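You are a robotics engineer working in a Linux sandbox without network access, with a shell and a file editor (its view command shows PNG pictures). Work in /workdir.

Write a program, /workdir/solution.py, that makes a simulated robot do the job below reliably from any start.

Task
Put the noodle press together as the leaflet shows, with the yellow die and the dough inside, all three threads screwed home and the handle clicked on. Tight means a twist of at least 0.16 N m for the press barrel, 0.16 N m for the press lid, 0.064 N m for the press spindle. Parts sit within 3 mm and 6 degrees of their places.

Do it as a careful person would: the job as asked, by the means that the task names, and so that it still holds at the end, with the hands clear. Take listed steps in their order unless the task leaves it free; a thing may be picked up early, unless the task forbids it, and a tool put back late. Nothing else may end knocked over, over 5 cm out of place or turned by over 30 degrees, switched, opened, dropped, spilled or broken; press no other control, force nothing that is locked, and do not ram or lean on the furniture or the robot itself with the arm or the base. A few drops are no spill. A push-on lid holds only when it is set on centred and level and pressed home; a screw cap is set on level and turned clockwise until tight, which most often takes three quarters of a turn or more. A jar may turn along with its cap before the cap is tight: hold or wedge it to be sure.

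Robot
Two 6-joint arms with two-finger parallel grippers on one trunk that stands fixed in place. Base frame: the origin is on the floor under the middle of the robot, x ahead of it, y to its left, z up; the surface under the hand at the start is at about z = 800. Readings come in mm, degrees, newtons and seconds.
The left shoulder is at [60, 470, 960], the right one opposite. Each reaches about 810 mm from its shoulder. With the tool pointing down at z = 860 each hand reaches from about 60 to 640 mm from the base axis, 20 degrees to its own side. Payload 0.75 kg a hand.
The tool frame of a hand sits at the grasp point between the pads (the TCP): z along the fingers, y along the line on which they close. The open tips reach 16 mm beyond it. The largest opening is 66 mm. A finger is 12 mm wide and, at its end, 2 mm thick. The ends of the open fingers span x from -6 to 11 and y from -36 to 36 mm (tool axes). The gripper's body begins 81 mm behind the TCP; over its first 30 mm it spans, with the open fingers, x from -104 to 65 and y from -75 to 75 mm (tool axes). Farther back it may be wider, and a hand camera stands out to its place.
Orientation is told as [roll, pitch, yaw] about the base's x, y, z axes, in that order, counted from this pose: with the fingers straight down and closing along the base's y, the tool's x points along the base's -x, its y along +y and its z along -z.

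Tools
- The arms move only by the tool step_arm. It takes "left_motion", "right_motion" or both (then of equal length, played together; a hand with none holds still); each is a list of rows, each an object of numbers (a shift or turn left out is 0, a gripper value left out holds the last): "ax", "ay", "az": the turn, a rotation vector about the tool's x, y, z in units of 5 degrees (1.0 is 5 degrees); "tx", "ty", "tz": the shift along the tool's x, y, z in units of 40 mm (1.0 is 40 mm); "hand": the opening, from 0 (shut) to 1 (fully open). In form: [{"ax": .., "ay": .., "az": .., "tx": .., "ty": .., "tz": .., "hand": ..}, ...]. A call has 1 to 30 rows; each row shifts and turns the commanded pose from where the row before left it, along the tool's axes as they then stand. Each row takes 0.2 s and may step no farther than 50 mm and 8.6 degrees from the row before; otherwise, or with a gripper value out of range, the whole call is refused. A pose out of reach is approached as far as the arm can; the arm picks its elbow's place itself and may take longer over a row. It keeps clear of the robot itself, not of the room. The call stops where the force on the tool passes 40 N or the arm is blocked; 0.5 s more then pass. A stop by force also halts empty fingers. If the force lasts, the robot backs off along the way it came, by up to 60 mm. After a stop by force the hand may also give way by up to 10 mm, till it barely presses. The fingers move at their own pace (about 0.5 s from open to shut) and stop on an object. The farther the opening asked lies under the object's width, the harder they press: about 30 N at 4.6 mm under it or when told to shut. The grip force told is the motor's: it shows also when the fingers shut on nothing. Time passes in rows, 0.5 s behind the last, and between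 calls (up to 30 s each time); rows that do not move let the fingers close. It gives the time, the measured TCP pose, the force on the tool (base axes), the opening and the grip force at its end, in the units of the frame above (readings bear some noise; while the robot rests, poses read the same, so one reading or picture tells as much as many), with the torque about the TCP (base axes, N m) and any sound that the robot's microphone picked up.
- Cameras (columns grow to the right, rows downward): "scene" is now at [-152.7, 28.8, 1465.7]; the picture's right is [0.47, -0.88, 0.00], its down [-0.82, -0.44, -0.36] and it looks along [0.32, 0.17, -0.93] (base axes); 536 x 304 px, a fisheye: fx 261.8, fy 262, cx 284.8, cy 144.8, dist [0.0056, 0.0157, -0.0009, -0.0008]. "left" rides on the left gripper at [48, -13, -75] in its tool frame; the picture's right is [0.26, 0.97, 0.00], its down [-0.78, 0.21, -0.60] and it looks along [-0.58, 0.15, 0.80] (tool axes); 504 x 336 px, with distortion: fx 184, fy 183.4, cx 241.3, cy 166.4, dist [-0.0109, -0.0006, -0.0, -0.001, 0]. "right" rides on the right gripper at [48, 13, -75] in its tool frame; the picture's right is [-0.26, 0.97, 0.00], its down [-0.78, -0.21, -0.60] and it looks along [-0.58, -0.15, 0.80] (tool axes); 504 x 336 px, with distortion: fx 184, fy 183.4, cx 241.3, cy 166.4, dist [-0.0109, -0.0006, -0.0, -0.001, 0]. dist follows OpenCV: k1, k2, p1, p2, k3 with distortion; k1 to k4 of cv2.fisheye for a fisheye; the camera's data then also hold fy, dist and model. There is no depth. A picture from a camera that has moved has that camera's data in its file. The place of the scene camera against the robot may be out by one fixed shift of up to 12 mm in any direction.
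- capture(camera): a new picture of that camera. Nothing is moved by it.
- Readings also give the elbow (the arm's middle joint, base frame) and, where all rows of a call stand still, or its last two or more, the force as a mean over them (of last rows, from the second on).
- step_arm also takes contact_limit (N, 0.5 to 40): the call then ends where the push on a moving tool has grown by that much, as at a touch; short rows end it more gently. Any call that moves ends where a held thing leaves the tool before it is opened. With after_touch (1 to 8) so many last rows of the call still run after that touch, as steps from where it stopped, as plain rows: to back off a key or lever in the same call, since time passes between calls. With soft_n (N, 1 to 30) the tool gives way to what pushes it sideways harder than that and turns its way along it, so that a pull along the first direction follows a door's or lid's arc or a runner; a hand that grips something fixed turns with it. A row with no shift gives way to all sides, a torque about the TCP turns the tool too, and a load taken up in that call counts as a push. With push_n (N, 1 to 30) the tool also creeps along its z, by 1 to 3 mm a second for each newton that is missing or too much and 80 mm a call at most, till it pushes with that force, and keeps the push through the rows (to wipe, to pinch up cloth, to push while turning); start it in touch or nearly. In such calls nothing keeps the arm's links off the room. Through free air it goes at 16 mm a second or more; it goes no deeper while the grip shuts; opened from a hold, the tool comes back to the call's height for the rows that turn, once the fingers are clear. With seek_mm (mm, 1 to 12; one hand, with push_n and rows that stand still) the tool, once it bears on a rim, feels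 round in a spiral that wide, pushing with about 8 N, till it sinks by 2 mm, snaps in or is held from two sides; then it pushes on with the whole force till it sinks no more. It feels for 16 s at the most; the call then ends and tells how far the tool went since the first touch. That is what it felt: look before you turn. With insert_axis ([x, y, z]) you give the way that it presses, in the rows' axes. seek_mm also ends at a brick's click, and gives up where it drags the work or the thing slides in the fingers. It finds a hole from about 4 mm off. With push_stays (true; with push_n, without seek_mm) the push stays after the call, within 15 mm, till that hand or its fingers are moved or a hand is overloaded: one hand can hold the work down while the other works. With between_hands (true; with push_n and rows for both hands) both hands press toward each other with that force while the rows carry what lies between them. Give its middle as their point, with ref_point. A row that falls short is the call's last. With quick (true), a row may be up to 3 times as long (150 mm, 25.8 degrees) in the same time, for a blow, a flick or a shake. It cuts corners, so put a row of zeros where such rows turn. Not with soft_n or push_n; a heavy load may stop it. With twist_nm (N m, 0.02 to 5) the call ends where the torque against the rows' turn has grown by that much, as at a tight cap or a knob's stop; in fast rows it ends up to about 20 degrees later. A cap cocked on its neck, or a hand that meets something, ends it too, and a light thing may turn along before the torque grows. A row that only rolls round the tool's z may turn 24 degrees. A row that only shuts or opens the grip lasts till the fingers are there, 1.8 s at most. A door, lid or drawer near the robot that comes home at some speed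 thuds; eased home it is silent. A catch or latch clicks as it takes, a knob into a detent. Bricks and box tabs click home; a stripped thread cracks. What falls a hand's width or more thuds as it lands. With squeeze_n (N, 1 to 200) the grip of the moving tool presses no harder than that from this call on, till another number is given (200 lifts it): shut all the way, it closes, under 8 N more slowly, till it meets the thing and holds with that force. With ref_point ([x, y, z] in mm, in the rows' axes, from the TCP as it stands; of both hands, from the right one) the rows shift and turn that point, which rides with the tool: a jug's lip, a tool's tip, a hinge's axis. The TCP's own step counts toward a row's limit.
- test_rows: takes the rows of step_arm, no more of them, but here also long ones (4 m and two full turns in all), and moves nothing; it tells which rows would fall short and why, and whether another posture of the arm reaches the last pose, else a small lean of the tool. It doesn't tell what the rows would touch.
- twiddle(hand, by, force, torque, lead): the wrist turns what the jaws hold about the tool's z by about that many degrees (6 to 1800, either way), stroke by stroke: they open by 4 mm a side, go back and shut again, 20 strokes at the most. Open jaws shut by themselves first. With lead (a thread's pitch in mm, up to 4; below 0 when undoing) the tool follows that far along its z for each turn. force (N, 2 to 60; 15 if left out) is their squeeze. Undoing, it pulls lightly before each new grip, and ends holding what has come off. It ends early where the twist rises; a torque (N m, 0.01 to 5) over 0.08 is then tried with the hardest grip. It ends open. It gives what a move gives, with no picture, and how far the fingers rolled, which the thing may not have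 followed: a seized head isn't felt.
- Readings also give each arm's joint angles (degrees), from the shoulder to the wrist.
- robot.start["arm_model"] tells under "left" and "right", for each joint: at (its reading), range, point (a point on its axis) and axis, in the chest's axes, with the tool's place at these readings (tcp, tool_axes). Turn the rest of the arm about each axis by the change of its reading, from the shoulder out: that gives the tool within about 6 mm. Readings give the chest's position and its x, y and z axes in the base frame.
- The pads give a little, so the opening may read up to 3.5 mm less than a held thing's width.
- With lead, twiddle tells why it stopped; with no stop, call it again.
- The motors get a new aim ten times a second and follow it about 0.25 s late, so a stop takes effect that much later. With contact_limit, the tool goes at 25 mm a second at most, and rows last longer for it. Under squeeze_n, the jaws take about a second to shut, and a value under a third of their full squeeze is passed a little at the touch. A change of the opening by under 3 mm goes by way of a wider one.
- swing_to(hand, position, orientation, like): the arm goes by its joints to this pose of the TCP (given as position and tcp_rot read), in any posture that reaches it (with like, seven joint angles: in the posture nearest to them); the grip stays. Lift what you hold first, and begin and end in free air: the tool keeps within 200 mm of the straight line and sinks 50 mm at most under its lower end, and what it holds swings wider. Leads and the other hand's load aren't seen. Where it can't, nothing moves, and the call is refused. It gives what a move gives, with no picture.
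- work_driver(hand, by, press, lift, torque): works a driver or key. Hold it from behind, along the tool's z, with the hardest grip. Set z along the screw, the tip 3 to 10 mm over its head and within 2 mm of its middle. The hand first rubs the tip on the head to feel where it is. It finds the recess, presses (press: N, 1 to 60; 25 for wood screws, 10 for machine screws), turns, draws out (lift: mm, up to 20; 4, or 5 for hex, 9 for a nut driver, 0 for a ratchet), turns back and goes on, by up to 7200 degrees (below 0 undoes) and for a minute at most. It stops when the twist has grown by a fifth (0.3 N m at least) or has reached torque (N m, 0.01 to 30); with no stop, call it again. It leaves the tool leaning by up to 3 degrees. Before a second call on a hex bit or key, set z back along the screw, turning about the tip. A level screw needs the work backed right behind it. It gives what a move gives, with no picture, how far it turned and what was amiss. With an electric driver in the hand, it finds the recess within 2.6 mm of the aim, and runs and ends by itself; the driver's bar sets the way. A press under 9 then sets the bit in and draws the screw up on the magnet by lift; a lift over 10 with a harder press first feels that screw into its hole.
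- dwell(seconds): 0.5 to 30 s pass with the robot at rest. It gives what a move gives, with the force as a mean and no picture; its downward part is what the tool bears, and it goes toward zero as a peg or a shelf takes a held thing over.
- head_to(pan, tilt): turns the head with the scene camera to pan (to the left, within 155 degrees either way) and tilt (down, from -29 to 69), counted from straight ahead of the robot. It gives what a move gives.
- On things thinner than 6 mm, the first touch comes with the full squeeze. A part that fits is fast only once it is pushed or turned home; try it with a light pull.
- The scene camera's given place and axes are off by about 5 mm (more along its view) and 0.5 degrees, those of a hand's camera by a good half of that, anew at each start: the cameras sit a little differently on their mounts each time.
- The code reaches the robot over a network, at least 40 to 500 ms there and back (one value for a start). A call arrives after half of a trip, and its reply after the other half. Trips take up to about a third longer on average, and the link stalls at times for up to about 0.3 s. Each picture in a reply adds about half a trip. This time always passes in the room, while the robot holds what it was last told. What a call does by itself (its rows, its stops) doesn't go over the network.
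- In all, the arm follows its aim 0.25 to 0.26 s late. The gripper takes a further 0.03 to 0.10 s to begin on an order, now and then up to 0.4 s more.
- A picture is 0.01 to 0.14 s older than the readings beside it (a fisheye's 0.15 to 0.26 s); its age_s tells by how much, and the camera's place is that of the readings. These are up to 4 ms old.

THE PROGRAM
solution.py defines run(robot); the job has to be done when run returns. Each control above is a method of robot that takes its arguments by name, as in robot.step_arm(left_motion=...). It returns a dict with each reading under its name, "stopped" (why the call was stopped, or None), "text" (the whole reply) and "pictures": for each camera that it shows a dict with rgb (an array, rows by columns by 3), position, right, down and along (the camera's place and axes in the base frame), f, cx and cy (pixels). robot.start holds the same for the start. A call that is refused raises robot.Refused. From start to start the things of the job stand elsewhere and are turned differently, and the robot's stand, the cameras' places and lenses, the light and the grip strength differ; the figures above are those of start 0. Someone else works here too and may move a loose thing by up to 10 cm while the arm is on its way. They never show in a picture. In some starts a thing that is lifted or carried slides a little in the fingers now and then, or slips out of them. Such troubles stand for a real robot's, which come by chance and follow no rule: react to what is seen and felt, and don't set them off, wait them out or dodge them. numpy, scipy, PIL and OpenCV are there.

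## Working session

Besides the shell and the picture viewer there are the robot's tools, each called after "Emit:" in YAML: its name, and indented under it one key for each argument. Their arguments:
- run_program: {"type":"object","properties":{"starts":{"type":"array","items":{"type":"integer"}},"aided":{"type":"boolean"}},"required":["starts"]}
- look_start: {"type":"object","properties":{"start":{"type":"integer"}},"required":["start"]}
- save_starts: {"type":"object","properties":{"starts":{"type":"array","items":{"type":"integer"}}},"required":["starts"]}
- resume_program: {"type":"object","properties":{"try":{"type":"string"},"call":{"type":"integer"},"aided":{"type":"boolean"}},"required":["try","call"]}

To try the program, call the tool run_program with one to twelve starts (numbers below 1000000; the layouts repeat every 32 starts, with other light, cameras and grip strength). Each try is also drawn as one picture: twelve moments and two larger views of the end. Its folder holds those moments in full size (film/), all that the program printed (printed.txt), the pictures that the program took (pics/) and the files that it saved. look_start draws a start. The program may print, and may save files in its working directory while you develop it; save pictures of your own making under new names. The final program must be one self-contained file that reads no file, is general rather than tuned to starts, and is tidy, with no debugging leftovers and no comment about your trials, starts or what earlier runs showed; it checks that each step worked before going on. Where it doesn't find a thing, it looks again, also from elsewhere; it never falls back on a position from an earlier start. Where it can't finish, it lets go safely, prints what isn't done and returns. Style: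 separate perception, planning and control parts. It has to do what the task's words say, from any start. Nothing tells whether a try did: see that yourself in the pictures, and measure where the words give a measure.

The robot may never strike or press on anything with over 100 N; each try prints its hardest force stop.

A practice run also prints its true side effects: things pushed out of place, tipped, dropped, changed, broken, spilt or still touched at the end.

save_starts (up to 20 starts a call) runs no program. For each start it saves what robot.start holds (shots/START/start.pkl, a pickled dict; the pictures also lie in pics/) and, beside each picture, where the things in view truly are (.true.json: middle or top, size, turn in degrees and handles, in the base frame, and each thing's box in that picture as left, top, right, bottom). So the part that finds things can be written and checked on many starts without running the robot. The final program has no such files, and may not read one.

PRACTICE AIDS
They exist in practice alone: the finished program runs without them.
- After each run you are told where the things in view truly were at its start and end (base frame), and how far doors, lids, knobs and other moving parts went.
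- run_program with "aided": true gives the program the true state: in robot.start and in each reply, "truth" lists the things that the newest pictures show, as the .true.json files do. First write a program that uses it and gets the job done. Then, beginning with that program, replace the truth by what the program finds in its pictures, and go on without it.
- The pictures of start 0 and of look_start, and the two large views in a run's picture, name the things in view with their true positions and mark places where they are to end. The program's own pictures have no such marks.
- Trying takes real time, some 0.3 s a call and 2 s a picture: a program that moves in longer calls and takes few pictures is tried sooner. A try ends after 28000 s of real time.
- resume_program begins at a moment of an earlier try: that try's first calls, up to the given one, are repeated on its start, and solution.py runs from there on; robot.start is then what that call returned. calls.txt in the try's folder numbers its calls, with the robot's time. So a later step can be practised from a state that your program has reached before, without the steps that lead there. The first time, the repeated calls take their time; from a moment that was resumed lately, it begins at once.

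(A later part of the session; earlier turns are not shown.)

View /workdir/dev/m.png

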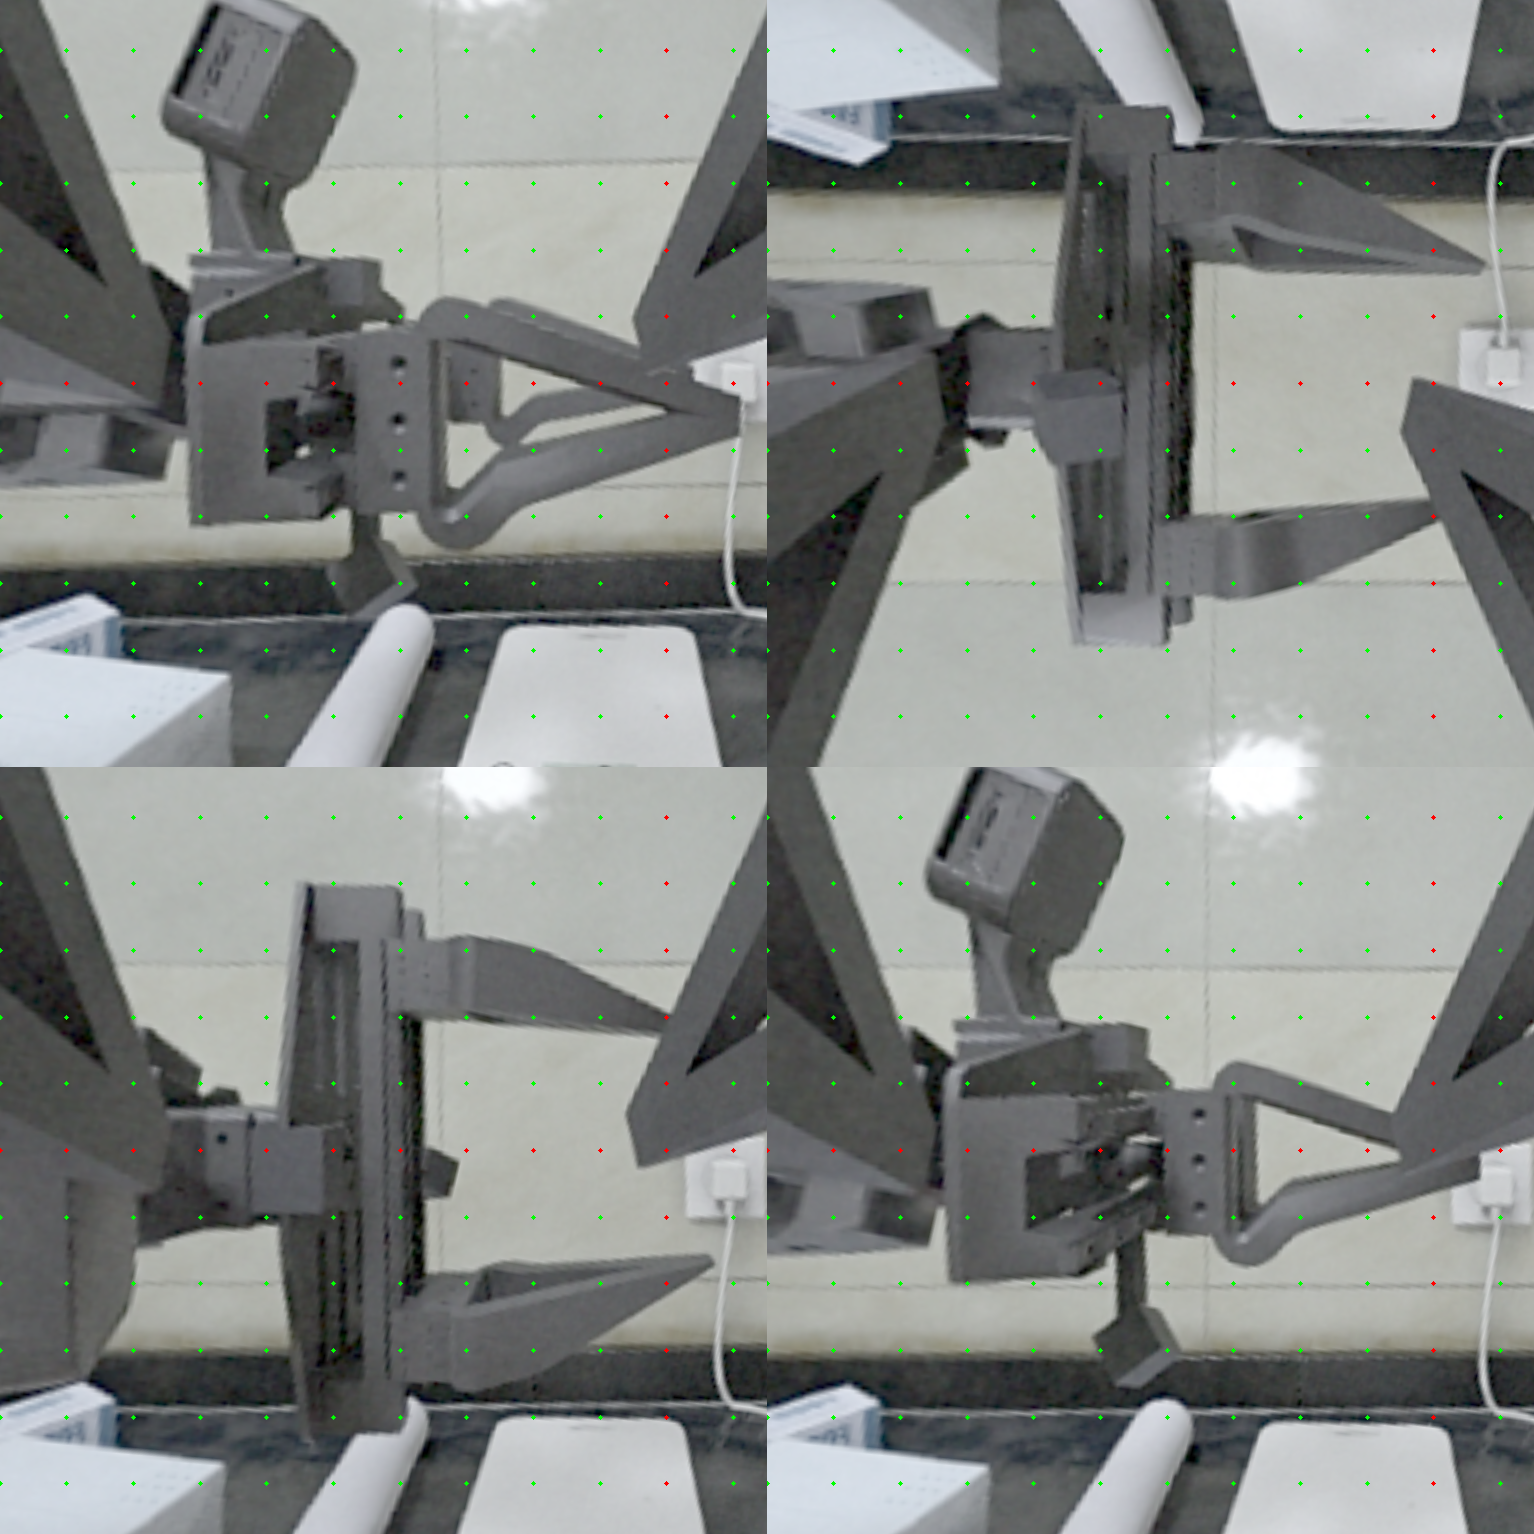

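```bash
cd /workdir; ls; ls src dev runs; wc -l src/*.py dev/lib.py
```

```text
dev
pics
runs
shots
solution.py
src
start0
dev:
__pycache__
cal0.py
crop.py
dl.py
fit0.py
geo0.py
geo1.pkl
geo1.py
lib.py
m.png
m0.png
m1.png
mont.py
t1.py
tab.py
tab.txt

runs:
002_start1
004_start0
005_start22
005_start9
006_start3
006_start9
007_start9
008_start9
009_start9

src:
a_geometry.py
b_models.py
c_vision.py
f_control.py
  210 src/a_geometry.py
   84 src/b_models.py
  259 src/c_vision.py
  122 src/f_control.py
   74 dev/lib.py
  749 total
```

```bash
cd /workdir; cat src/a_geometry.py src/b_models.py
```

```text
"""Puts the noodle press together: die, barrel, dough, piston, lid, spindle, handle.

The file has five parts: geometry, models of the things, perception, planning and control,
followed by the job itself. Lengths are in mm, angles in degrees, poses are 4 x 4 matrices.
"""
from dataclasses import dataclass, field
from functools import cached_property

import cv2
import numpy as np
from scipy.optimize import least_squares
from scipy.spatial.transform import Rotation

# ======================================================================================
# Geometry
# ======================================================================================

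X, Y, Z = np.eye(3)


def unit(v):
    v = np.asarray(v, float)
    return v / np.maximum(np.linalg.norm(v, axis=-1, keepdims=True), 1e-12)


def norm(v):
    return float(np.linalg.norm(v))


def rot(vector):
    """Rotation matrix of a rotation vector."""
    return cv2.Rodrigues(np.radians(np.asarray(vector, float)))[0]


def rotvec(matrix):
    return Rotation.from_matrix(matrix[:3, :3]).as_rotvec(degrees=True)


def pose(position=(0, 0, 0), rotation=None):
    out = np.eye(4)
    out[:3, 3] = position
    if rotation is not None:
        out[:3, :3] = rotation[:3, :3]
    return out


def shift(x=0.0, y=0.0, z=0.0):
    return pose((x, y, z))


def turn(axis, angle):
    return pose(rotation=rot(np.asarray(axis, float) * angle))


def inv(t):
    return pose(-t[:3, :3].T @ t[:3, 3], t[:3, :3].T)


def apply(t, points):
    return np.asarray(points, float) @ t[:3, :3].T + t[:3, 3]


def nudge(t, step):
    """The pose moved by a shift and a rotation vector, both in its own axes."""
    return t @ pose(step[:3], rot(step[3:]))


def offset(a, b):
    """The step that nudges pose a into pose b."""
    d = inv(a) @ b
    return np.concatenate([d[:3, 3], rotvec(d)])


def angle_between(a, b):
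    return float(np.degrees(np.arctan2(norm(np.cross(a, b)), np.dot(a, b))))


def swing(a, b):
    """The shortest rotation that takes direction a to direction b."""
    axis = np.cross(a, b)
    if norm(axis) < 1e-9:
        axis = np.cross(a, X if abs(a[0]) < 0.9 else Y)
    return rot(unit(axis) * angle_between(a, b))


def heading(v):
    return float(np.degrees(np.arctan2(v[1], v[0])))


def wrap(angle, period=360.0):
    return (angle + period / 2) % period - period / 2


def tilt(t):
    return angle_between(t[:3, 2], Z)


class Solid:
    """A convex prism along its own z: a cylinder (with a bore, if any) or a polygon's extrusion."""

    def __init__(self, colour, z0, z1, radius=0.0, bore=0.0, polygon=None, frame=None, ribs=False):
        self.colour, self.z0, self.z1, self.radius, self.bore = colour, z0, z1, radius, bore
        self.frame = np.eye(4) if frame is None else frame
        self.to_own = inv(self.frame)
        self.ribs = ribs
        self.polygon = None if polygon is None else np.array(polygon, float)
        if polygon is not None:
            self.sides = np.roll(self.polygon, -1, 0) - self.polygon
            self.normals = unit(self.sides[:, ::-1] * [1, -1])
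            self.levels = (self.normals * self.polygon).sum(1)

    def _loop(self, spacing, radius):
        """Points round the cross-section, and the outward normals there."""
        if self.polygon is None:
            count = max(10, int(2 * np.pi * radius / spacing))
            angles = np.arange(count) * 2 * np.pi / count
            normals = np.c_[np.cos(angles), np.sin(angles)]
            return normals * radius, normals
        lengths = np.linalg.norm(self.sides, axis=1)
        ends = np.cumsum(lengths)
        along = np.arange(spacing / 2, ends[-1], spacing)
        side = np.searchsorted(ends, along)
        share = 1 - (ends[side] - along) / lengths[side]
        return self.polygon[side] + self.sides[side] * share[:, None], self.normals[side]

    def edges(self, eye, spacing):
        """Edge samples as seen from the eye: points, tangents and directions that lead off the solid."""
        eye = apply(self.to_own, eye)
        found = []
        for radius, side in ((self.radius, 1), (self.bore, -1))[:2 if self.bore else 1]:
            xy, normals = self._loop(spacing, radius)
            flat = np.zeros(len(xy))
            for z, up in ((self.z0, -1), (self.z1, 1)):
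                found.append((np.c_[xy, flat + z], np.c_[-normals[:, 1], normals[:, 0], flat],
                              np.c_[side * normals, flat + (up if side > 0 else 0)]))
        if self.polygon is not None:
            corners = self.polygon if self.ribs else []
            outward = unit(self.normals + np.roll(self.normals, 1, 0))
        elif norm(eye[:2]) > self.radius:
            spread = np.arccos(self.radius / norm(eye[:2]))
            angles = np.arctan2(eye[1], eye[0]) + np.array([spread, -spread])
            outward = np.c_[np.cos(angles), np.sin(angles)]
            corners = outward * self.radius
        else:
            corners = outward = []
        count = max(1, int((self.z1 - self.z0) / spacing))
        heights = self.z0 + (np.arange(count) + 0.5) * (self.z1 - self.z0) / count
        for corner, out in zip(corners, outward):
            found.append((np.c_[np.tile(corner, (count, 1)), heights], np.tile(Z, (count, 1)),
                          np.tile([*out, 0.0], (count, 1))))
        points, tangents, outward = (np.vstack(column) for column in zip(*found))
        return apply(self.frame, points), tangents @ self.frame[:3, :3].T, outward @ self.frame[:3, :3].T

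    def entry(self, eye, points, margin=0.0):
        """Where the rays from the eye through the points enter (1 is at the point; inf is a miss)."""
        eye = apply(self.to_own, eye)
        rays = apply(self.to_own, points) - eye
        normals, levels = np.array([Z, -Z]), np.array([self.z1, -self.z0])
        if self.polygon is not None:
            normals = np.vstack([normals, np.c_[self.normals, np.zeros(len(self.normals))]])
            levels = np.concatenate([levels, self.levels])
        slope = rays @ normals.T
        slope[np.abs(slope) < 1e-9] = 1e-9
        cross = (levels + margin - normals @ eye) / slope
        near = np.maximum(np.where(slope < 0, cross, 0).max(1), 0)
        far = np.where(slope > 0, cross, np.inf).min(1)
        if self.polygon is None:
            a = np.maximum((rays[:, :2] ** 2).sum(1), 1e-9)
            middle = -(rays[:, :2] @ eye[:2]) / a
            square = middle ** 2 - (eye[:2] @ eye[:2] - (self.radius + margin) ** 2) / a
            half = np.sqrt(np.maximum(square, 0))
            near = np.maximum(near, middle - half)
            far = np.where(square > 0, np.minimum(far, middle + half), -1)
        return np.where(near < far, near, np.inf)

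    def distance(self, points):
        """Signed distance of the points from the solid (exact enough near it)."""
        own = apply(self.to_own, points)
        if self.polygon is None:
            across = np.hypot(own[:, 0], own[:, 1]) - self.radius
        else:
            across = (own[:, :2] @ self.normals.T - self.levels).max(1)
        along = np.maximum(own[:, 2] - self.z1, self.z0 - own[:, 2])
        return np.where((across > 0) & (along > 0), np.hypot(across, along), np.maximum(across, along))

    def skin(self, spacing):
        """Points on the side faces and the ends."""
        xy, _ = self._loop(spacing, self.radius)
        middle = xy.mean(0)
        heights = np.linspace(self.z0, self.z1, max(2, int((self.z1 - self.z0) / spacing) + 1))
        layers = [np.c_[xy, np.full(len(xy), z)] for z in heights]
        layers += [np.c_[(xy[::2] + middle) / 2, np.full(len(xy[::2]), z)] for z in (self.z0, self.z1)]
        return apply(self.frame, np.vstack(layers))

    def moved(self, t):
        return Solid(self.colour, self.z0, self.z1, self.radius, self.bore, self.polygon, t @ self.frame, self.ribs)


def placed(solids, t):
    return [solid.moved(t) for solid in solids]


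def rectangle(x0, x1, y0, y1):
    return [(x0, y0), (x1, y0), (x1, y1), (x0, y1)]


def rounded_rectangle(half_x, half_y, corner):
    return [((half_x - corner) * sx + corner * np.cos(a), (half_y - corner) * sy + corner * np.sin(a))
            for k, (sx, sy) in enumerate([(1, 1), (-1, 1), (-1, -1), (1, -1)])
            for a in np.radians(90 * k + np.array([0, 30, 60, 90]))]


# ======================================================================================
# Models of the things and of the robot
# ======================================================================================

COUNTER = 800.0
BOARD = 810.0
SIDEWAYS = pose(rotation=np.array([Y, Z, X]).T)
LEG = [(-72, 0), (72, 0), (72, 8), (30, 62), (-30, 62), (-72, 8)]

# Each shape stands on z = 0 and has its axis along z, the way it goes into the press.
SHAPES = {
    "stand": [Solid("red", 62, 70, polygon=rounded_rectangle(85, 40, 12)),
              Solid("red", 69.6, 83.6, polygon=LEG, frame=SIDEWAYS, ribs=True),
              Solid("red", -83.6, -69.6, polygon=LEG, frame=SIDEWAYS, ribs=True),
              Solid("steel", 70, 82, 21.7, bore=16.1)],
    "die": [Solid("yellow", 0, 6, 15), Solid("yellow", 6, 16, 22)],
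    "barrel": [Solid("steel", 0, 100, 26, bore=23)],
    "dough": [Solid("beige", 0, 50, 20.5)],
    "piston": [Solid("black", 0, 10, 22), Solid("black", 10, 24, 10)],
    "lid": [Solid("red", 0, 17, 30), Solid("red", 17, 31, 13, bore=6)],
    "spindle": [Solid("steel", 0, 64, 5), Solid("steel", 64, 80, 13), Solid("steel", 80, 92, 4)],
    "handle": [Solid("black", 0, 32, 12), Solid("brown", -56.5, 56.5, 7.5, frame=shift(z=22) @ SIDEWAYS)],
}

DOWN = pose(rotation=np.diag([-1.0, 1.0, -1.0]))
MAX_OPENING = 66.0


class Arm:
    """Kinematics of one arm as its motors tell them."""

    def __init__(self, side, start):
        model = start["arm_model"][side]
        points = np.array(model["point"]) + start["chest position"]
        self.shoulder, elbow, wrist = points[1], points[3], points[5]
        self.upper, self.fore = norm(elbow - self.shoulder), norm(wrist - elbow)
        self.hand = norm(np.array(model["tcp"]) + start["chest position"] - wrist)
        self.mirror = np.sign(model["axis"][0][2])
        forward = rot(Z * self.mirror * model["at"][0])[:, 0]
        upper = elbow - self.shoulder
        self.crank = np.degrees(np.arctan2(upper @ forward, upper[2])) - model["at"][1]
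        self.low, self.high = np.delete(np.array(model["range"]), 2, axis=0).T

    def links(self, q):
        """The elbow, the wrist and the tool's pose."""
        base = rot(Z * self.mirror * q[0])
        elbow = self.shoulder + base @ rot(Y * (q[1] + self.crank))[:, 2] * self.upper
        fore = base @ rot(Y * (q[1] + q[2]))
        wrist = elbow + fore[:, 2] * self.fore
        tool = fore @ rot(Z * self.mirror * q[3]) @ rot(Y * q[4]) @ rot(Z * self.mirror * q[5])
        return elbow, wrist, pose(wrist + tool[:, 2] * self.hand, tool)

    def forward(self, q):
        return self.links(q)[2]

    def inverse(self, tool):
        """Joint angles with the elbow up and the forearm least rolled; None beyond the arm's length."""
        wrist = tool[:3, 3] - tool[:3, 2] * self.hand - self.shoulder
        span = norm(wrist)
        if not 120 < span < self.upper + self.fore - 0.5:
            return None
        base = heading(wrist)
        raised = np.degrees(np.arccos((self.upper ** 2 + span ** 2 - self.fore ** 2) / (2 * self.upper * span)))
        bent = np.degrees(np.arccos((span ** 2 - self.upper ** 2 - self.fore ** 2) / (2 * self.upper * self.fore)))
        shoulder, elbow = angle_between(wrist, Z) - raised - self.crank, bent + self.crank
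        rest = (rot(Z * base) @ rot(Y * (shoulder + elbow))).T @ tool[:3, :3]
        roll, pitch, spin = heading(rest[:, 2]), angle_between(rest[:, 2], Z), heading([-rest[2, 0], rest[2, 1]])
        if abs(roll) > 90 and pitch < 60:
            roll, pitch, spin = wrap(roll + 180), -pitch, wrap(spin + 180)
        return np.array([self.mirror * base, shoulder, elbow, self.mirror * roll, pitch, self.mirror * spin])

    def room(self, q):
        """How far the joints are from their ends and the elbow from being stretched."""
        return min((q - self.low).min(), (self.high - q).min(), q[2] - self.crank - 12)

    def loads(self, q):
        """Rough torques of the arm's weight on the shoulder and the elbow (N m)."""
        elbow, wrist, tool = self.links(q)
        ahead = rot(Z * self.mirror * q[0])[:, 0]
        masses = np.array([0.8, 0.8, 0.9]) * 9.81e-3
        levers = np.array([(self.shoulder + elbow) / 2, (elbow + wrist) / 2, wrist + 80 * tool[:3, 2]]) @ ahead
        return np.array([masses @ (levers - self.shoulder @ ahead), masses[1:] @ (levers[1:] - elbow @ ahead)])
```

```bash
cd /workdir; cat src/c_vision.py src/f_control.py dev/lib.py
```

```text
# ======================================================================================
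# Perception: pictures and fitting models to them
# ======================================================================================

def ramp(values, low, high):
    return np.clip((values - low) / (high - low), 0, 1)


def blur(image, sigma):
    return cv2.GaussianBlur(image, (0, 0), sigma)


def sample(image, uv):
    """Bilinear values of an image at an array of pixel positions."""
    grid = np.ascontiguousarray(uv, np.float32).reshape(uv.shape[0], -1, 2)
    values = cv2.remap(image, grid, None, cv2.INTER_LINEAR, borderMode=cv2.BORDER_REPLICATE)
    return values.reshape(uv.shape[:-1] + image.shape[2:])


def told_pose(picture):
    """The camera's pose as the robot tells it."""
    u, _, v = np.linalg.svd(np.array([picture["right"], picture["down"], picture["along"]]).T)
    return pose(picture["position"], u @ v)


class View:
    """A picture, the best estimate of its camera's pose, and the things that stand in front of the scene."""

    def __init__(self, picture, camera, screens=()):
        self.rgb = picture["rgb"]
        self.size = np.array(self.rgb.shape[1::-1])
        self.focal = np.array([picture["f"], picture.get("fy", picture["f"])])
        self.centre = np.array([picture["cx"], picture["cy"]])
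        self.dist = np.array(picture["dist"], float)
        self.fisheye = picture["model"] == "fisheye"
        self.camera = camera
        self.screens = list(screens)

    @property
    def eye(self):
        return self.camera[:3, 3]

    def project(self, points):
        """Pixel positions of points in the base frame."""
        own = (np.asarray(points, float) - self.eye) @ self.camera[:3, :3]
        k = self.dist
        if self.fisheye:
            across = np.maximum(np.hypot(own[..., 0], own[..., 1]), 1e-9)
            angle = np.arctan2(across, own[..., 2])
            bent = angle * np.polyval([k[3], k[2], k[1], k[0], 1], angle ** 2)
            return own[..., :2] * (bent / across)[..., None] * self.focal + self.centre
        x, y = np.moveaxis(np.clip(own[..., :2] / np.maximum(own[..., 2:], 1.0), -3, 3), -1, 0)
        square = x * x + y * y
        gain = 1 + square * (k[0] + square * (k[1] + square * k[4]))
        return np.stack([x * gain + 2 * k[2] * x * y + k[3] * (square + 2 * x * x),
                         y * gain + k[2] * (square + 2 * y * y) + 2 * k[3] * x * y], -1) * self.focal + self.centre

    def rays(self, uv):
        """Directions in the base frame along which the pixels look."""
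        flat = (np.asarray(uv, float) - self.centre) / self.focal
        radius = np.maximum(np.linalg.norm(flat, axis=-1, keepdims=True), 1e-9)
        straight = radius
        for _ in range(4):
            straight = radius / (1 + self.dist[0] * straight ** 2 + self.dist[1] * straight ** 4)
        angle = straight if self.fisheye else np.arctan(straight)
        return np.concatenate([flat / radius * np.sin(angle), np.cos(angle)], -1) @ self.camera[:3, :3].T

    def on_level(self, uv, height):
        rays = self.rays(uv)
        return self.eye + rays * (height - self.eye[2]) / np.minimum(rays[..., 2:], -1e-3)

    def shows(self, points, screens=()):
        """Which of the points are in the picture and not hidden."""
        uv = self.project(points)
        seen = ((points - self.eye) @ self.camera[:3, 2] > 15) & ((uv > 3) & (uv < self.size - 4)).all(1)
        for solid in self.screens + list(screens):
            seen &= solid.entry(self.eye, points, 0.8) > 1
        return seen

    @cached_property
    def lab(self):
        return blur(cv2.cvtColor(self.rgb.astype(np.float32) / 255, cv2.COLOR_RGB2Lab), 0.7)


@dataclass
class Outline:
    """Visible edge samples of a shape in a view."""
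    points: np.ndarray      # in the shape's own frame
    uv: np.ndarray
    normals: np.ndarray     # in the picture, leading off the solid
    inside: np.ndarray      # index of the solid seen on the inner side
    outside: np.ndarray     # and on the outer side; -1 is the background
    share: float            # how much of the outline is in sight

    def __len__(self):
        return len(self.uv)


def outline(view, solids, where, screens=(), pixels=3.0):
    eye = apply(inv(where), view.eye)
    spacing = pixels * max(norm(eye - solids[0].frame[:3, 3] - Z * solids[0].z1), 70) / view.focal[0]
    points, tangents, outward = (np.vstack(c) for c in zip(*(solid.edges(eye, spacing) for solid in solids)))
    facing = np.min([solid.entry(eye, points, -0.15) for solid in solids], 0) > 0.999
    seen = facing & view.shows(apply(where, points), screens)
    points, tangents, outward = points[seen], tangents[seen], outward[seen]
    across = unit(np.cross(tangents, points - eye))
    across *= np.where((across * outward).sum(1) < 0, -1, 1)[:, None]
    across *= 0.7 * np.linalg.norm(points - eye, axis=1)[:, None] / view.focal[0]
    uv = view.project(apply(where, points))
    normals = unit((view.project(apply(where, points + 0.1 * tangents)) - uv)[:, ::-1] * [1, -1])
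    normals *= np.where(((view.project(apply(where, points + across)) - uv) * normals).sum(1) < 0, -1, 1)[:, None]
    entries = np.array([solid.entry(eye, np.vstack([points - across, points + across])) for solid in solids])
    hit = np.where(np.isfinite(entries.min(0)), entries.argmin(0), -1)
    return Outline(points, uv, normals, hit[:len(points)], hit[len(points):], seen.sum() / max(facing.sum(), 1))


def find_edges(view, line, sigma):
    """For each sample, the distance along its normal to the likeliest edge, and the faith in that edge."""
    steps = np.arange(-1, 1.001, 1 / np.ceil(max(7, 5 * sigma + 2))) * np.ceil(max(7, 5 * sigma + 2)) / 2
    profiles = sample(view.lab, line.uv[:, None] + line.normals[:, None] * steps[:, None])
    slope = np.linalg.norm(profiles[:, 2:] - profiles[:, :-2], axis=2)
    before, here, after = slope[:, :-2], slope[:, 1:-1], slope[:, 2:]
    peak = (here >= before) & (here > after)
    place = steps[2:-2] + peak * 0.25 * (before - after) / np.minimum(before - 2 * here + after, -1e-6)
    weight = peak * here ** 2.5 / (here ** 2 + 2.5 ** 2) * np.exp(-0.5 * (place / sigma) ** 2)
    total = weight.sum(1)
    return (weight * place).sum(1) / (total + 1e-9), total / (total + 0.5)


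@dataclass
class Fit:
    pose: np.ndarray
    score: float = 0.0
    share: float = 0.0
    information: np.ndarray = field(default_factory=lambda: np.zeros((6, 6)))


def refine(views, solids, guess, spread=(30, 30, 30, 8, 8, 8), sigmas=(4, 3, 2, 1.5, 1, 1, 0.8), screens=()):
    """Moves a shape till its edges lie on those in the views; spread tells how far the guess may be off."""
    prior = np.diag(1 / np.square(np.array(spread, float)))
    fit = Fit(guess)
    for sigma in sigmas:
        lines = [(view, outline(view, solids, fit.pose, screens)) for view in views]
        lines = [(view, line) for view, line in lines if len(line) >= 8]
        if not lines:
            return Fit(guess)
        for _ in range(2):
            information, pull, faiths = np.zeros((6, 6)), np.zeros(6), []
            for view, line in lines:
                line.uv = view.project(apply(fit.pose, line.points))
                error, faith = find_edges(view, line, sigma)
                moves = [np.tile(axis, (len(line), 1)) for axis in (X, Y, Z)]
                moves += [np.cross(np.radians(axis), line.points) for axis in (X, Y, Z)]
                moved = view.project(apply(fit.pose, line.points + 0.01 * np.array(moves)))
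                jacobian = ((moved - line.uv) * line.normals).sum(2).T / 0.01
                weight = faith * np.where(line.inside == line.outside, 0.4, 1) / (1.5 * sigma) ** 2
                information += jacobian.T @ (jacobian * weight[:, None])
                pull += jacobian.T @ (weight * error)
                faiths.append(faith[line.inside != line.outside])
            step = np.linalg.solve(information + prior, pull + prior @ offset(fit.pose, guess))
            faiths = np.concatenate(faiths)
            fit = Fit(nudge(fit.pose, step), faiths.sum() / (len(faiths) + 3), max(line.share for _, line in lines),
                      information)
    return fit


def search_stand(view, solids, guess, reach):
    """Slides the stand's outline over the picture's red patches, up to reach pixels from the guess."""
    red = blur(ramp(view.lab[..., 1], 12, 22), 1.5)
    steps = np.arange(-reach, reach + 1, 2)
    slides = np.stack(np.meshgrid(steps, steps), -1).reshape(-1, 2)
    middle = apply(guess, 70 * Z)
    colours = np.array([solid.colour == "red" for solid in solids] + [False], float)
    best = (-1.0, guess)
    for twist in (0, -4, 4):
        for nearer in (0, -0.06, 0.06):
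            trial = pose((view.eye - middle) * nearer) @ guess @ turn(Z, twist)
            line = outline(view, solids, trial, pixels=6)
            sign = colours[line.inside] - colours[line.outside]
            if np.count_nonzero(sign) < 10:
                continue
            uv, normals = line.uv[sign != 0, None] + slides, line.normals[sign != 0, None]
            votes = ((sample(red, uv - 2 * normals) - sample(red, uv + 2 * normals)) * sign[sign != 0, None]).mean(0)
            if votes.max() > best[0]:
                towards = view.rays(view.project(middle) + slides[votes.argmax()])
                about_eye = pose(view.eye, swing(middle - view.eye, towards)) @ pose(-view.eye)
                best = (votes.max(), about_eye @ trial)
    return best[1]


class Calibration:
    """Learns where the hands and their cameras truly are, and where the stand is, from views of the stand.

    It is an iterated Kalman filter. Per arm it holds six joint offsets, the give of the shoulder and
    the elbow, and the camera's seat on its mount; for the stand it holds x, y and the turn.
    """
    ARM_MEAN = [0] * 6 + [0.1, 0.33] + [0] * 6
    ARM_SPREAD = [1.5, 1.5, 1.5, 3, 3, 3, 0.08, 0.2, 2.5, 2.5, 3, 0.35, 0.35, 0.35]
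    SLOTS = {"left": slice(0, 14), "right": slice(14, 28)}
    NOISE = np.diag(np.square([0.4, 0.4, 0.4, 0.25, 0.25, 0.2]))
    SOCKET = shift(z=80)

    def __init__(self, arms, mounts):
        self.arms, self.mounts = arms, mounts
        self.state = np.array(self.ARM_MEAN * 2 + [0] * 3, float)
        self.covariance = np.diag(np.square(self.ARM_SPREAD * 2 + [1] * 3))

    def errors(self, side, q, state=None):
        own = (self.state if state is None else state)[self.SLOTS[side]]
        return own[:6] + np.concatenate([[0], own[6:8] * self.arms[side].loads(q), [0, 0, 0]])

    def tool(self, side, q, state=None):
        return self.arms[side].forward(q + self.errors(side, q, state))

    def mount(self, side, state=None):
        return nudge(self.mounts[side], (self.state if state is None else state)[self.SLOTS[side]][8:])

    def camera(self, side, q, state=None):
        return self.tool(side, q, state) @ self.mount(side, state)

    def joints(self, side, tool):
        """The readings at which the tool is truly at that pose, or None."""
        true = self.arms[side].inverse(tool)
        return None if true is None else true - self.errors(side, true - self.errors(side, true))

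    def stand(self, state=None):
        x, y, yaw = (self.state if state is None else state)[28:]
        return pose((x, y, COUNTER), rot(Z * yaw))

    def set_stand(self, where, spread, turned):
        self.state[28:] = [where[0, 3], where[1, 3], heading(where[:3, 0])]
        self.covariance[28:, :] = self.covariance[:, 28:] = 0
        self.loosen_stand(spread, turned)

    def loosen_stand(self, spread, turned):
        self.covariance[28:, 28:] += np.diag(np.square([spread, spread, turned]))

    def observe(self, side, q, seen, information):
        """Takes in the stand's pose as seen from a hand's camera; False if it does not agree with the rest."""
        def miss(state):
            return offset(seen @ self.SOCKET, inv(self.camera(side, q, state)) @ self.stand(state) @ self.SOCKET)

        lever = np.eye(6)
        lever[0, 4], lever[1, 3] = np.radians(self.SOCKET[2, 3]), -np.radians(self.SOCKET[2, 3])
        noise = self.NOISE + lever @ np.linalg.inv(information + 1e-4 * np.eye(6)) @ lever.T
        state = self.state
        for _ in range(3):
            residual = miss(state)
            jacobian = np.array([miss(state + 0.01 * step) - residual for step in np.eye(len(state))]).T / 0.01
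            innovation = -residual + jacobian @ (state - self.state)
            expected = np.linalg.inv(jacobian @ self.covariance @ jacobian.T + noise)
            gain = self.covariance @ jacobian.T @ expected
            state = self.state + gain @ innovation
        if innovation @ expected @ innovation > 40:
            return False
        self.state, self.covariance = state, self.covariance - gain @ jacobian @ self.covariance
        return True


# ======================================================================================
# Control
# ======================================================================================

def told_tool(reply, side):
    turned = Rotation.from_euler("xyz", reply[side + "_tcp_rot"], degrees=True).as_matrix()
    return pose(reply[side + "_position"], turned @ DOWN[:3, :3])


def row(step):
    return dict(zip(("tx", "ty", "tz", "ax", "ay", "az"), map(float, np.r_[step[:3] / 40, step[3:] / 5])))


STILL = {"tz": 0.0}


class Hand:
    """Moves one arm to true poses, allowing for the calibration and for the friction of the joints."""
    FRICTION = np.array([0.2, 0.6, 0.55, 0.25, 0.4, 0.12])
    SAG = np.array([0, -0.5, 0.2, 0, 0, 0])

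    def __init__(self, robot, side, arm, calibration):
        self.robot, self.side, self.arm, self.calibration = robot, side, arm, calibration
        self.band = self.FRICTION.copy()
        self.wound = np.zeros(6)        # where each joint is in its dead band, from -1 to 1
        self.read(robot.start)

    def read(self, reply):
        self.reply = reply
        self.q = self.sharpened(np.delete(reply[self.side + "_joint angles"], 2), told_tool(reply, self.side))
        self.opening = reply[self.side + "_opening"]
        self.force = np.array(reply[self.side + "_ft_force"])
        self.torque = np.array(reply[self.side + "_ft_torque"])
        return reply

    def sharpened(self, q, tool):
        """Joint angles near q that agree with the tool's pose, which is told more finely."""
        scale = np.array([1, 1, 1, 2, 2, 2])
        here = self.arm.forward(q)
        jacobian = np.array([offset(here, self.arm.forward(q + 0.01 * e)) * scale for e in np.eye(6)]).T / 0.01
        return q + np.linalg.solve(jacobian.T @ jacobian + 0.3 * np.eye(6), jacobian.T @ (offset(here, tool) * scale))

    @property
    def tool(self):
        return self.calibration.tool(self.side, self.q)

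    def call(self, rows, **options):
        return self.read(self.robot.step_arm(**{self.side + "_motion": rows}, **options))

    def follow(self, path, rest=0, opening=None, **options):
        """Runs through a list of joint readings; False if the arm was stopped on the way."""
        begin, wound = self.q, self.wound
        previous, rows = begin, []
        aim = self.arm.forward(begin + self.SAG + self.band * wound)
        for q in path:
            change = q - previous
            wound = np.where(np.abs(change) > 0.03, np.sign(change), wound)
            goal = self.arm.forward(q + self.SAG + self.band * wound)
            step = offset(aim, goal)
            count = int(np.ceil(max(norm(step[:3]) / 49, norm(step[3:]) / 8.4, 1e-9)))
            for k in range(count):
                part = offset(aim, goal) / (count - k)
                rows.append(row(part))
                aim = nudge(aim, part)
            previous = q
        rows += [STILL] * rest
        if opening is not None:
            rows[0] = dict(rows[0], hand=float(opening / MAX_OPENING))
        for first in range(0, len(rows), 30):
            reply = self.call(rows[first:first + 30], **options)
            if reply["stopped"] or any("out of reach" in key for key in reply):
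                self.wound = np.zeros(6)
                return False
        self.note_lag(begin, path[-1], wound)
        return True

    def note_lag(self, begin, goal, wound):
        """Joints that moved are at the edge of their dead band; the others are somewhere inside it."""
        moved = self.q - begin
        inside = np.clip(wound + (goal - self.q) / self.band, -1, 1)
        self.wound = np.where((np.abs(moved) > 0.05) & (moved * wound > 0), wound, inside)

    def line(self, goal, pace=30.0, turn_pace=6.0):
        """Joint readings along the straight way to a true pose, or None if it leaves the arm's reach."""
        start = self.tool
        step = offset(start, goal)
        count = int(np.ceil(max(norm(step[:3]) / pace, norm(step[3:]) / turn_pace, 1e-9)))
        path = [self.calibration.joints(self.side, nudge(start, step * (k + 1) / count)) for k in range(count)]
        return None if any(q is None for q in path) else path

    def settle(self, goal, within=0.6, tries=4):
        """Takes out what is left between the tool and its goal."""
        for _ in range(tries):
            left = offset(self.tool, goal)
            if norm(left[:3]) < within and norm(left[3:]) < within * 0.6:
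                return True
            q = self.calibration.joints(self.side, goal)
            if q is None or not self.follow([q], rest=1):
                return False
        return norm(offset(self.tool, goal)[:3]) < 3 * within

    def slide(self, goal, within=None, pace=30.0, **options):
        path = self.line(goal, pace)
        if path is None or not self.follow(path, **options):
            return False
        return within is None or self.settle(goal, within)

    def sweep(self, q, **options):
        """Moves by the joints to those readings."""
        travel = norm(self.arm.forward(q)[:3, 3] - self.arm.forward(self.q)[:3, 3])
        count = int(np.ceil(max(np.abs(q - self.q).max() / 7.5, travel / 40, 1)))
        return self.follow([self.q + (q - self.q) * (k + 1) / count for k in range(count)], **options)

    def open_to(self, width, **options):
        return self.call([{"hand": float(np.clip(width / MAX_OPENING, 0, 1))}], **options)

    def look(self):
        picture = self.robot.capture(camera=self.side)["pictures"][self.side]
        self.q = self.sharpened(self.q, told_pose(picture) @ inv(self.calibration.mounts[self.side]))
        return View(picture, self.calibration.camera(self.side, self.q))
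"""loads the sources as one namespace + dev tools"""
import glob,pickle,sys,time,os
for _f in sorted(glob.glob('/workdir/src/*.py')): exec(compile(open(_f).read(),_f,'exec'))
np.set_printoptions(precision=2,suppress=True,linewidth=170)
NAMES={'noodle press stand':'stand','yellow noodle die':'die','dough log':'dough','press piston':'piston','press barrel':'barrel','press lid':'lid','press spindle':'spindle','press handle':'handle'}
def draw(view,line,im=None,sc=2,col=(0,255,0)):
    if im is None: im=cv2.resize(view.rgb,None,fx=sc,fy=sc,interpolation=cv2.INTER_CUBIC)
    if line is not None:
        for (u,v),k in zip(line.uv,line.outside): cv2.circle(im,(int((u+.5)*sc*16-8),int((v+.5)*sc*16-8)),9,col if k<0 else (0,200,255),-1,cv2.LINE_AA,4)
    return im
def tile(ims,cols,path='/workdir/dev/m.png'):
    h=max(i.shape[0] for i in ims);w=max(i.shape[1] for i in ims)
    W=np.zeros((h*((len(ims)+cols-1)//cols),w*cols,3),np.uint8)
    for k,im in enumerate(ims): W[(k//cols)*h:(k//cols)*h+im.shape[0],(k%cols)*w:(k%cols)*w+im.shape[1]]=im
    cv2.imwrite(path,W[...,::-1])
class Spy:
    """logs every call to log.txt and keeps the truth"""
    def __init__(s,robot):
        s._r=robot; s.start=robot.start; s.Refused=robot.Refused; s.f=open('log.txt','w',buffering=1); s.n=0; s.truth={}; s._note(robot.start); s.shots=[]; s.t=0
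    def _note(s,rep):
        for t in rep.get('truth') or []: s.truth[NAMES.get(t['name'],t['name'])]=t
    def p(s,*a): print(*a,file=s.f)
    def __getattr__(s,name):
        fn=getattr(s._r,name)
        def call(**kw):
            rep=fn(**kw); s._note(rep)
            if name!='test_rows': s.n+=1
            side=kw.get('hand') or ('left' if 'left_motion' in kw else 'right' if 'right_motion' in kw else 'left' if name=='dwell' else None)
            opts={k:(len(v) if k.endswith('motion') else np.round(v,2).tolist() if isinstance(v,(list,float)) else v) for k,v in kw.items()}
            if side and name!='test_rows':
                ex={k:v for k,v in rep.items() if not k.startswith(('left_','right_','chest','head','left j','right j')) and k not in('text','t','stopped','pictures','truth')}
                s.p(f'  #{s.n}',rep['t'],name[:4],opts,rep[side+'_position'],rep[side+'_tcp_rot'],'F',rep[side+'_ft_force'],'T',rep[side+'_ft_torque'],'o',rep[side+'_opening'],rep[side+'_finger_force'],rep['stopped'] or '',ex or '')
            elif name=='capture': s.p(f'  #{s.n} capture',kw['camera'],len(s.shots)); s.shots.append(dict(n=s.n,cam=kw['camera'],pic=rep['pictures'][kw['camera']],truth=rep.get('truth')))
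            else: s.p(f'  #{s.n}',name,opts)
            return rep
        return call
    def save(s): pickle.dump(s.shots,open('shots.pkl','wb'))
    def true_pose(s,n):
        t=s.truth[n]; return pose(np.array(t['centre'])-Z*t['size'][2]/2,rot(Z*t['yaw']))
def tilted(hd,tl,sp=0): return turn(Z,hd)@turn(Y,-tl)@DOWN@turn(Z,sp)
def setup(robot):
    arms={h:Arm(h,robot.start) for h in('left','right')}
    rep=robot.dwell(seconds=1)
    mounts={h:inv(told_tool(rep,h))@told_pose(robot.capture(camera=h)['pictures'][h]) for h in arms}
    robot.p({h:np.r_[m[:3,3],rotvec(m)] for h,m in mounts.items()})
    cal=Calibration(arms,mounts)
    return cal,{h:Hand(robot,h,arms[h],cal) for h in arms}

def goto(robot,H,T,within=None):
    q=H.calibration.joints(H.side,T)
    if q is None or H.arm.room(q)<1: robot.p('NO IK',H.side,T[:3,3],q); return False
    H.sweep(q,rest=1); robot.p('err',offset(T,H.tool),'dq',H.q-q)
    if within: H.settle(T,within); robot.p('settled',offset(T,H.tool))
    return True
def aim_at(c,R,far,lat=-15):
    return pose(np.array(c)-R[:3,:3]@[lat,0,far],R)
def see_stand(robot,H,solids=None,reach=36):
    cal=H.calibration; v=H.look(); S=solids or SHAPES['stand']; g=cal.stand()
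    f=refine([v],S,search_stand(v,S,g,reach) if reach else g)
    ok=cal.observe(H.side,H.q,inv(v.camera)@f.pose,f.information)
    robot.p('stand',round(f.score,2),round(f.share,2),ok,'pre',offset(g@shift(z=80),f.pose@shift(z=80)),'post',offset(inv(cal.camera(H.side,H.q))@cal.stand()@shift(z=80),inv(v.camera)@f.pose@shift(z=80)))
    v.camera=cal.camera(H.side,H.q); robot.shots[-1].update(camera=v.camera,q=H.q,opening=H.opening,tool=H.tool)
    return v,f
def snap(robot,H,tag=''):
    v=H.look(); robot.shots[-1].update(camera=v.camera,q=H.q,opening=H.opening,tool=H.tool,tag=tag); return v
def calibrate(robot,cal,hands,sides=('left','right')):
    c=apply(cal.stand(),[0,0,75])
    for h in sides:
        H=hands[h]; hd=heading(c-H.arm.shoulder)
        views=[(10,140,0,0),(0,110,70,0),(0,110,170,0),(0,100,-80,0),(35,130,0,35),(35,130,0,-30),(0,130,0,0)] if h=='left' else [(45,190,0,0),(45,150,0,25),(45,150,0,-25),(50,150,70,0),(50,150,160,0),(50,150,-70,0)]
        for tl,far,sp,dh in views:
            if goto(robot,H,aim_at(c,tilted(hd+dh,tl,sp),far)): see_stand(robot,H)
        robot.p(cal.state,'\n',np.sqrt(np.diag(cal.covariance)))
        if h!=sides[-1]: goto(robot,H,pose([300,430,1080],DOWN))
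```

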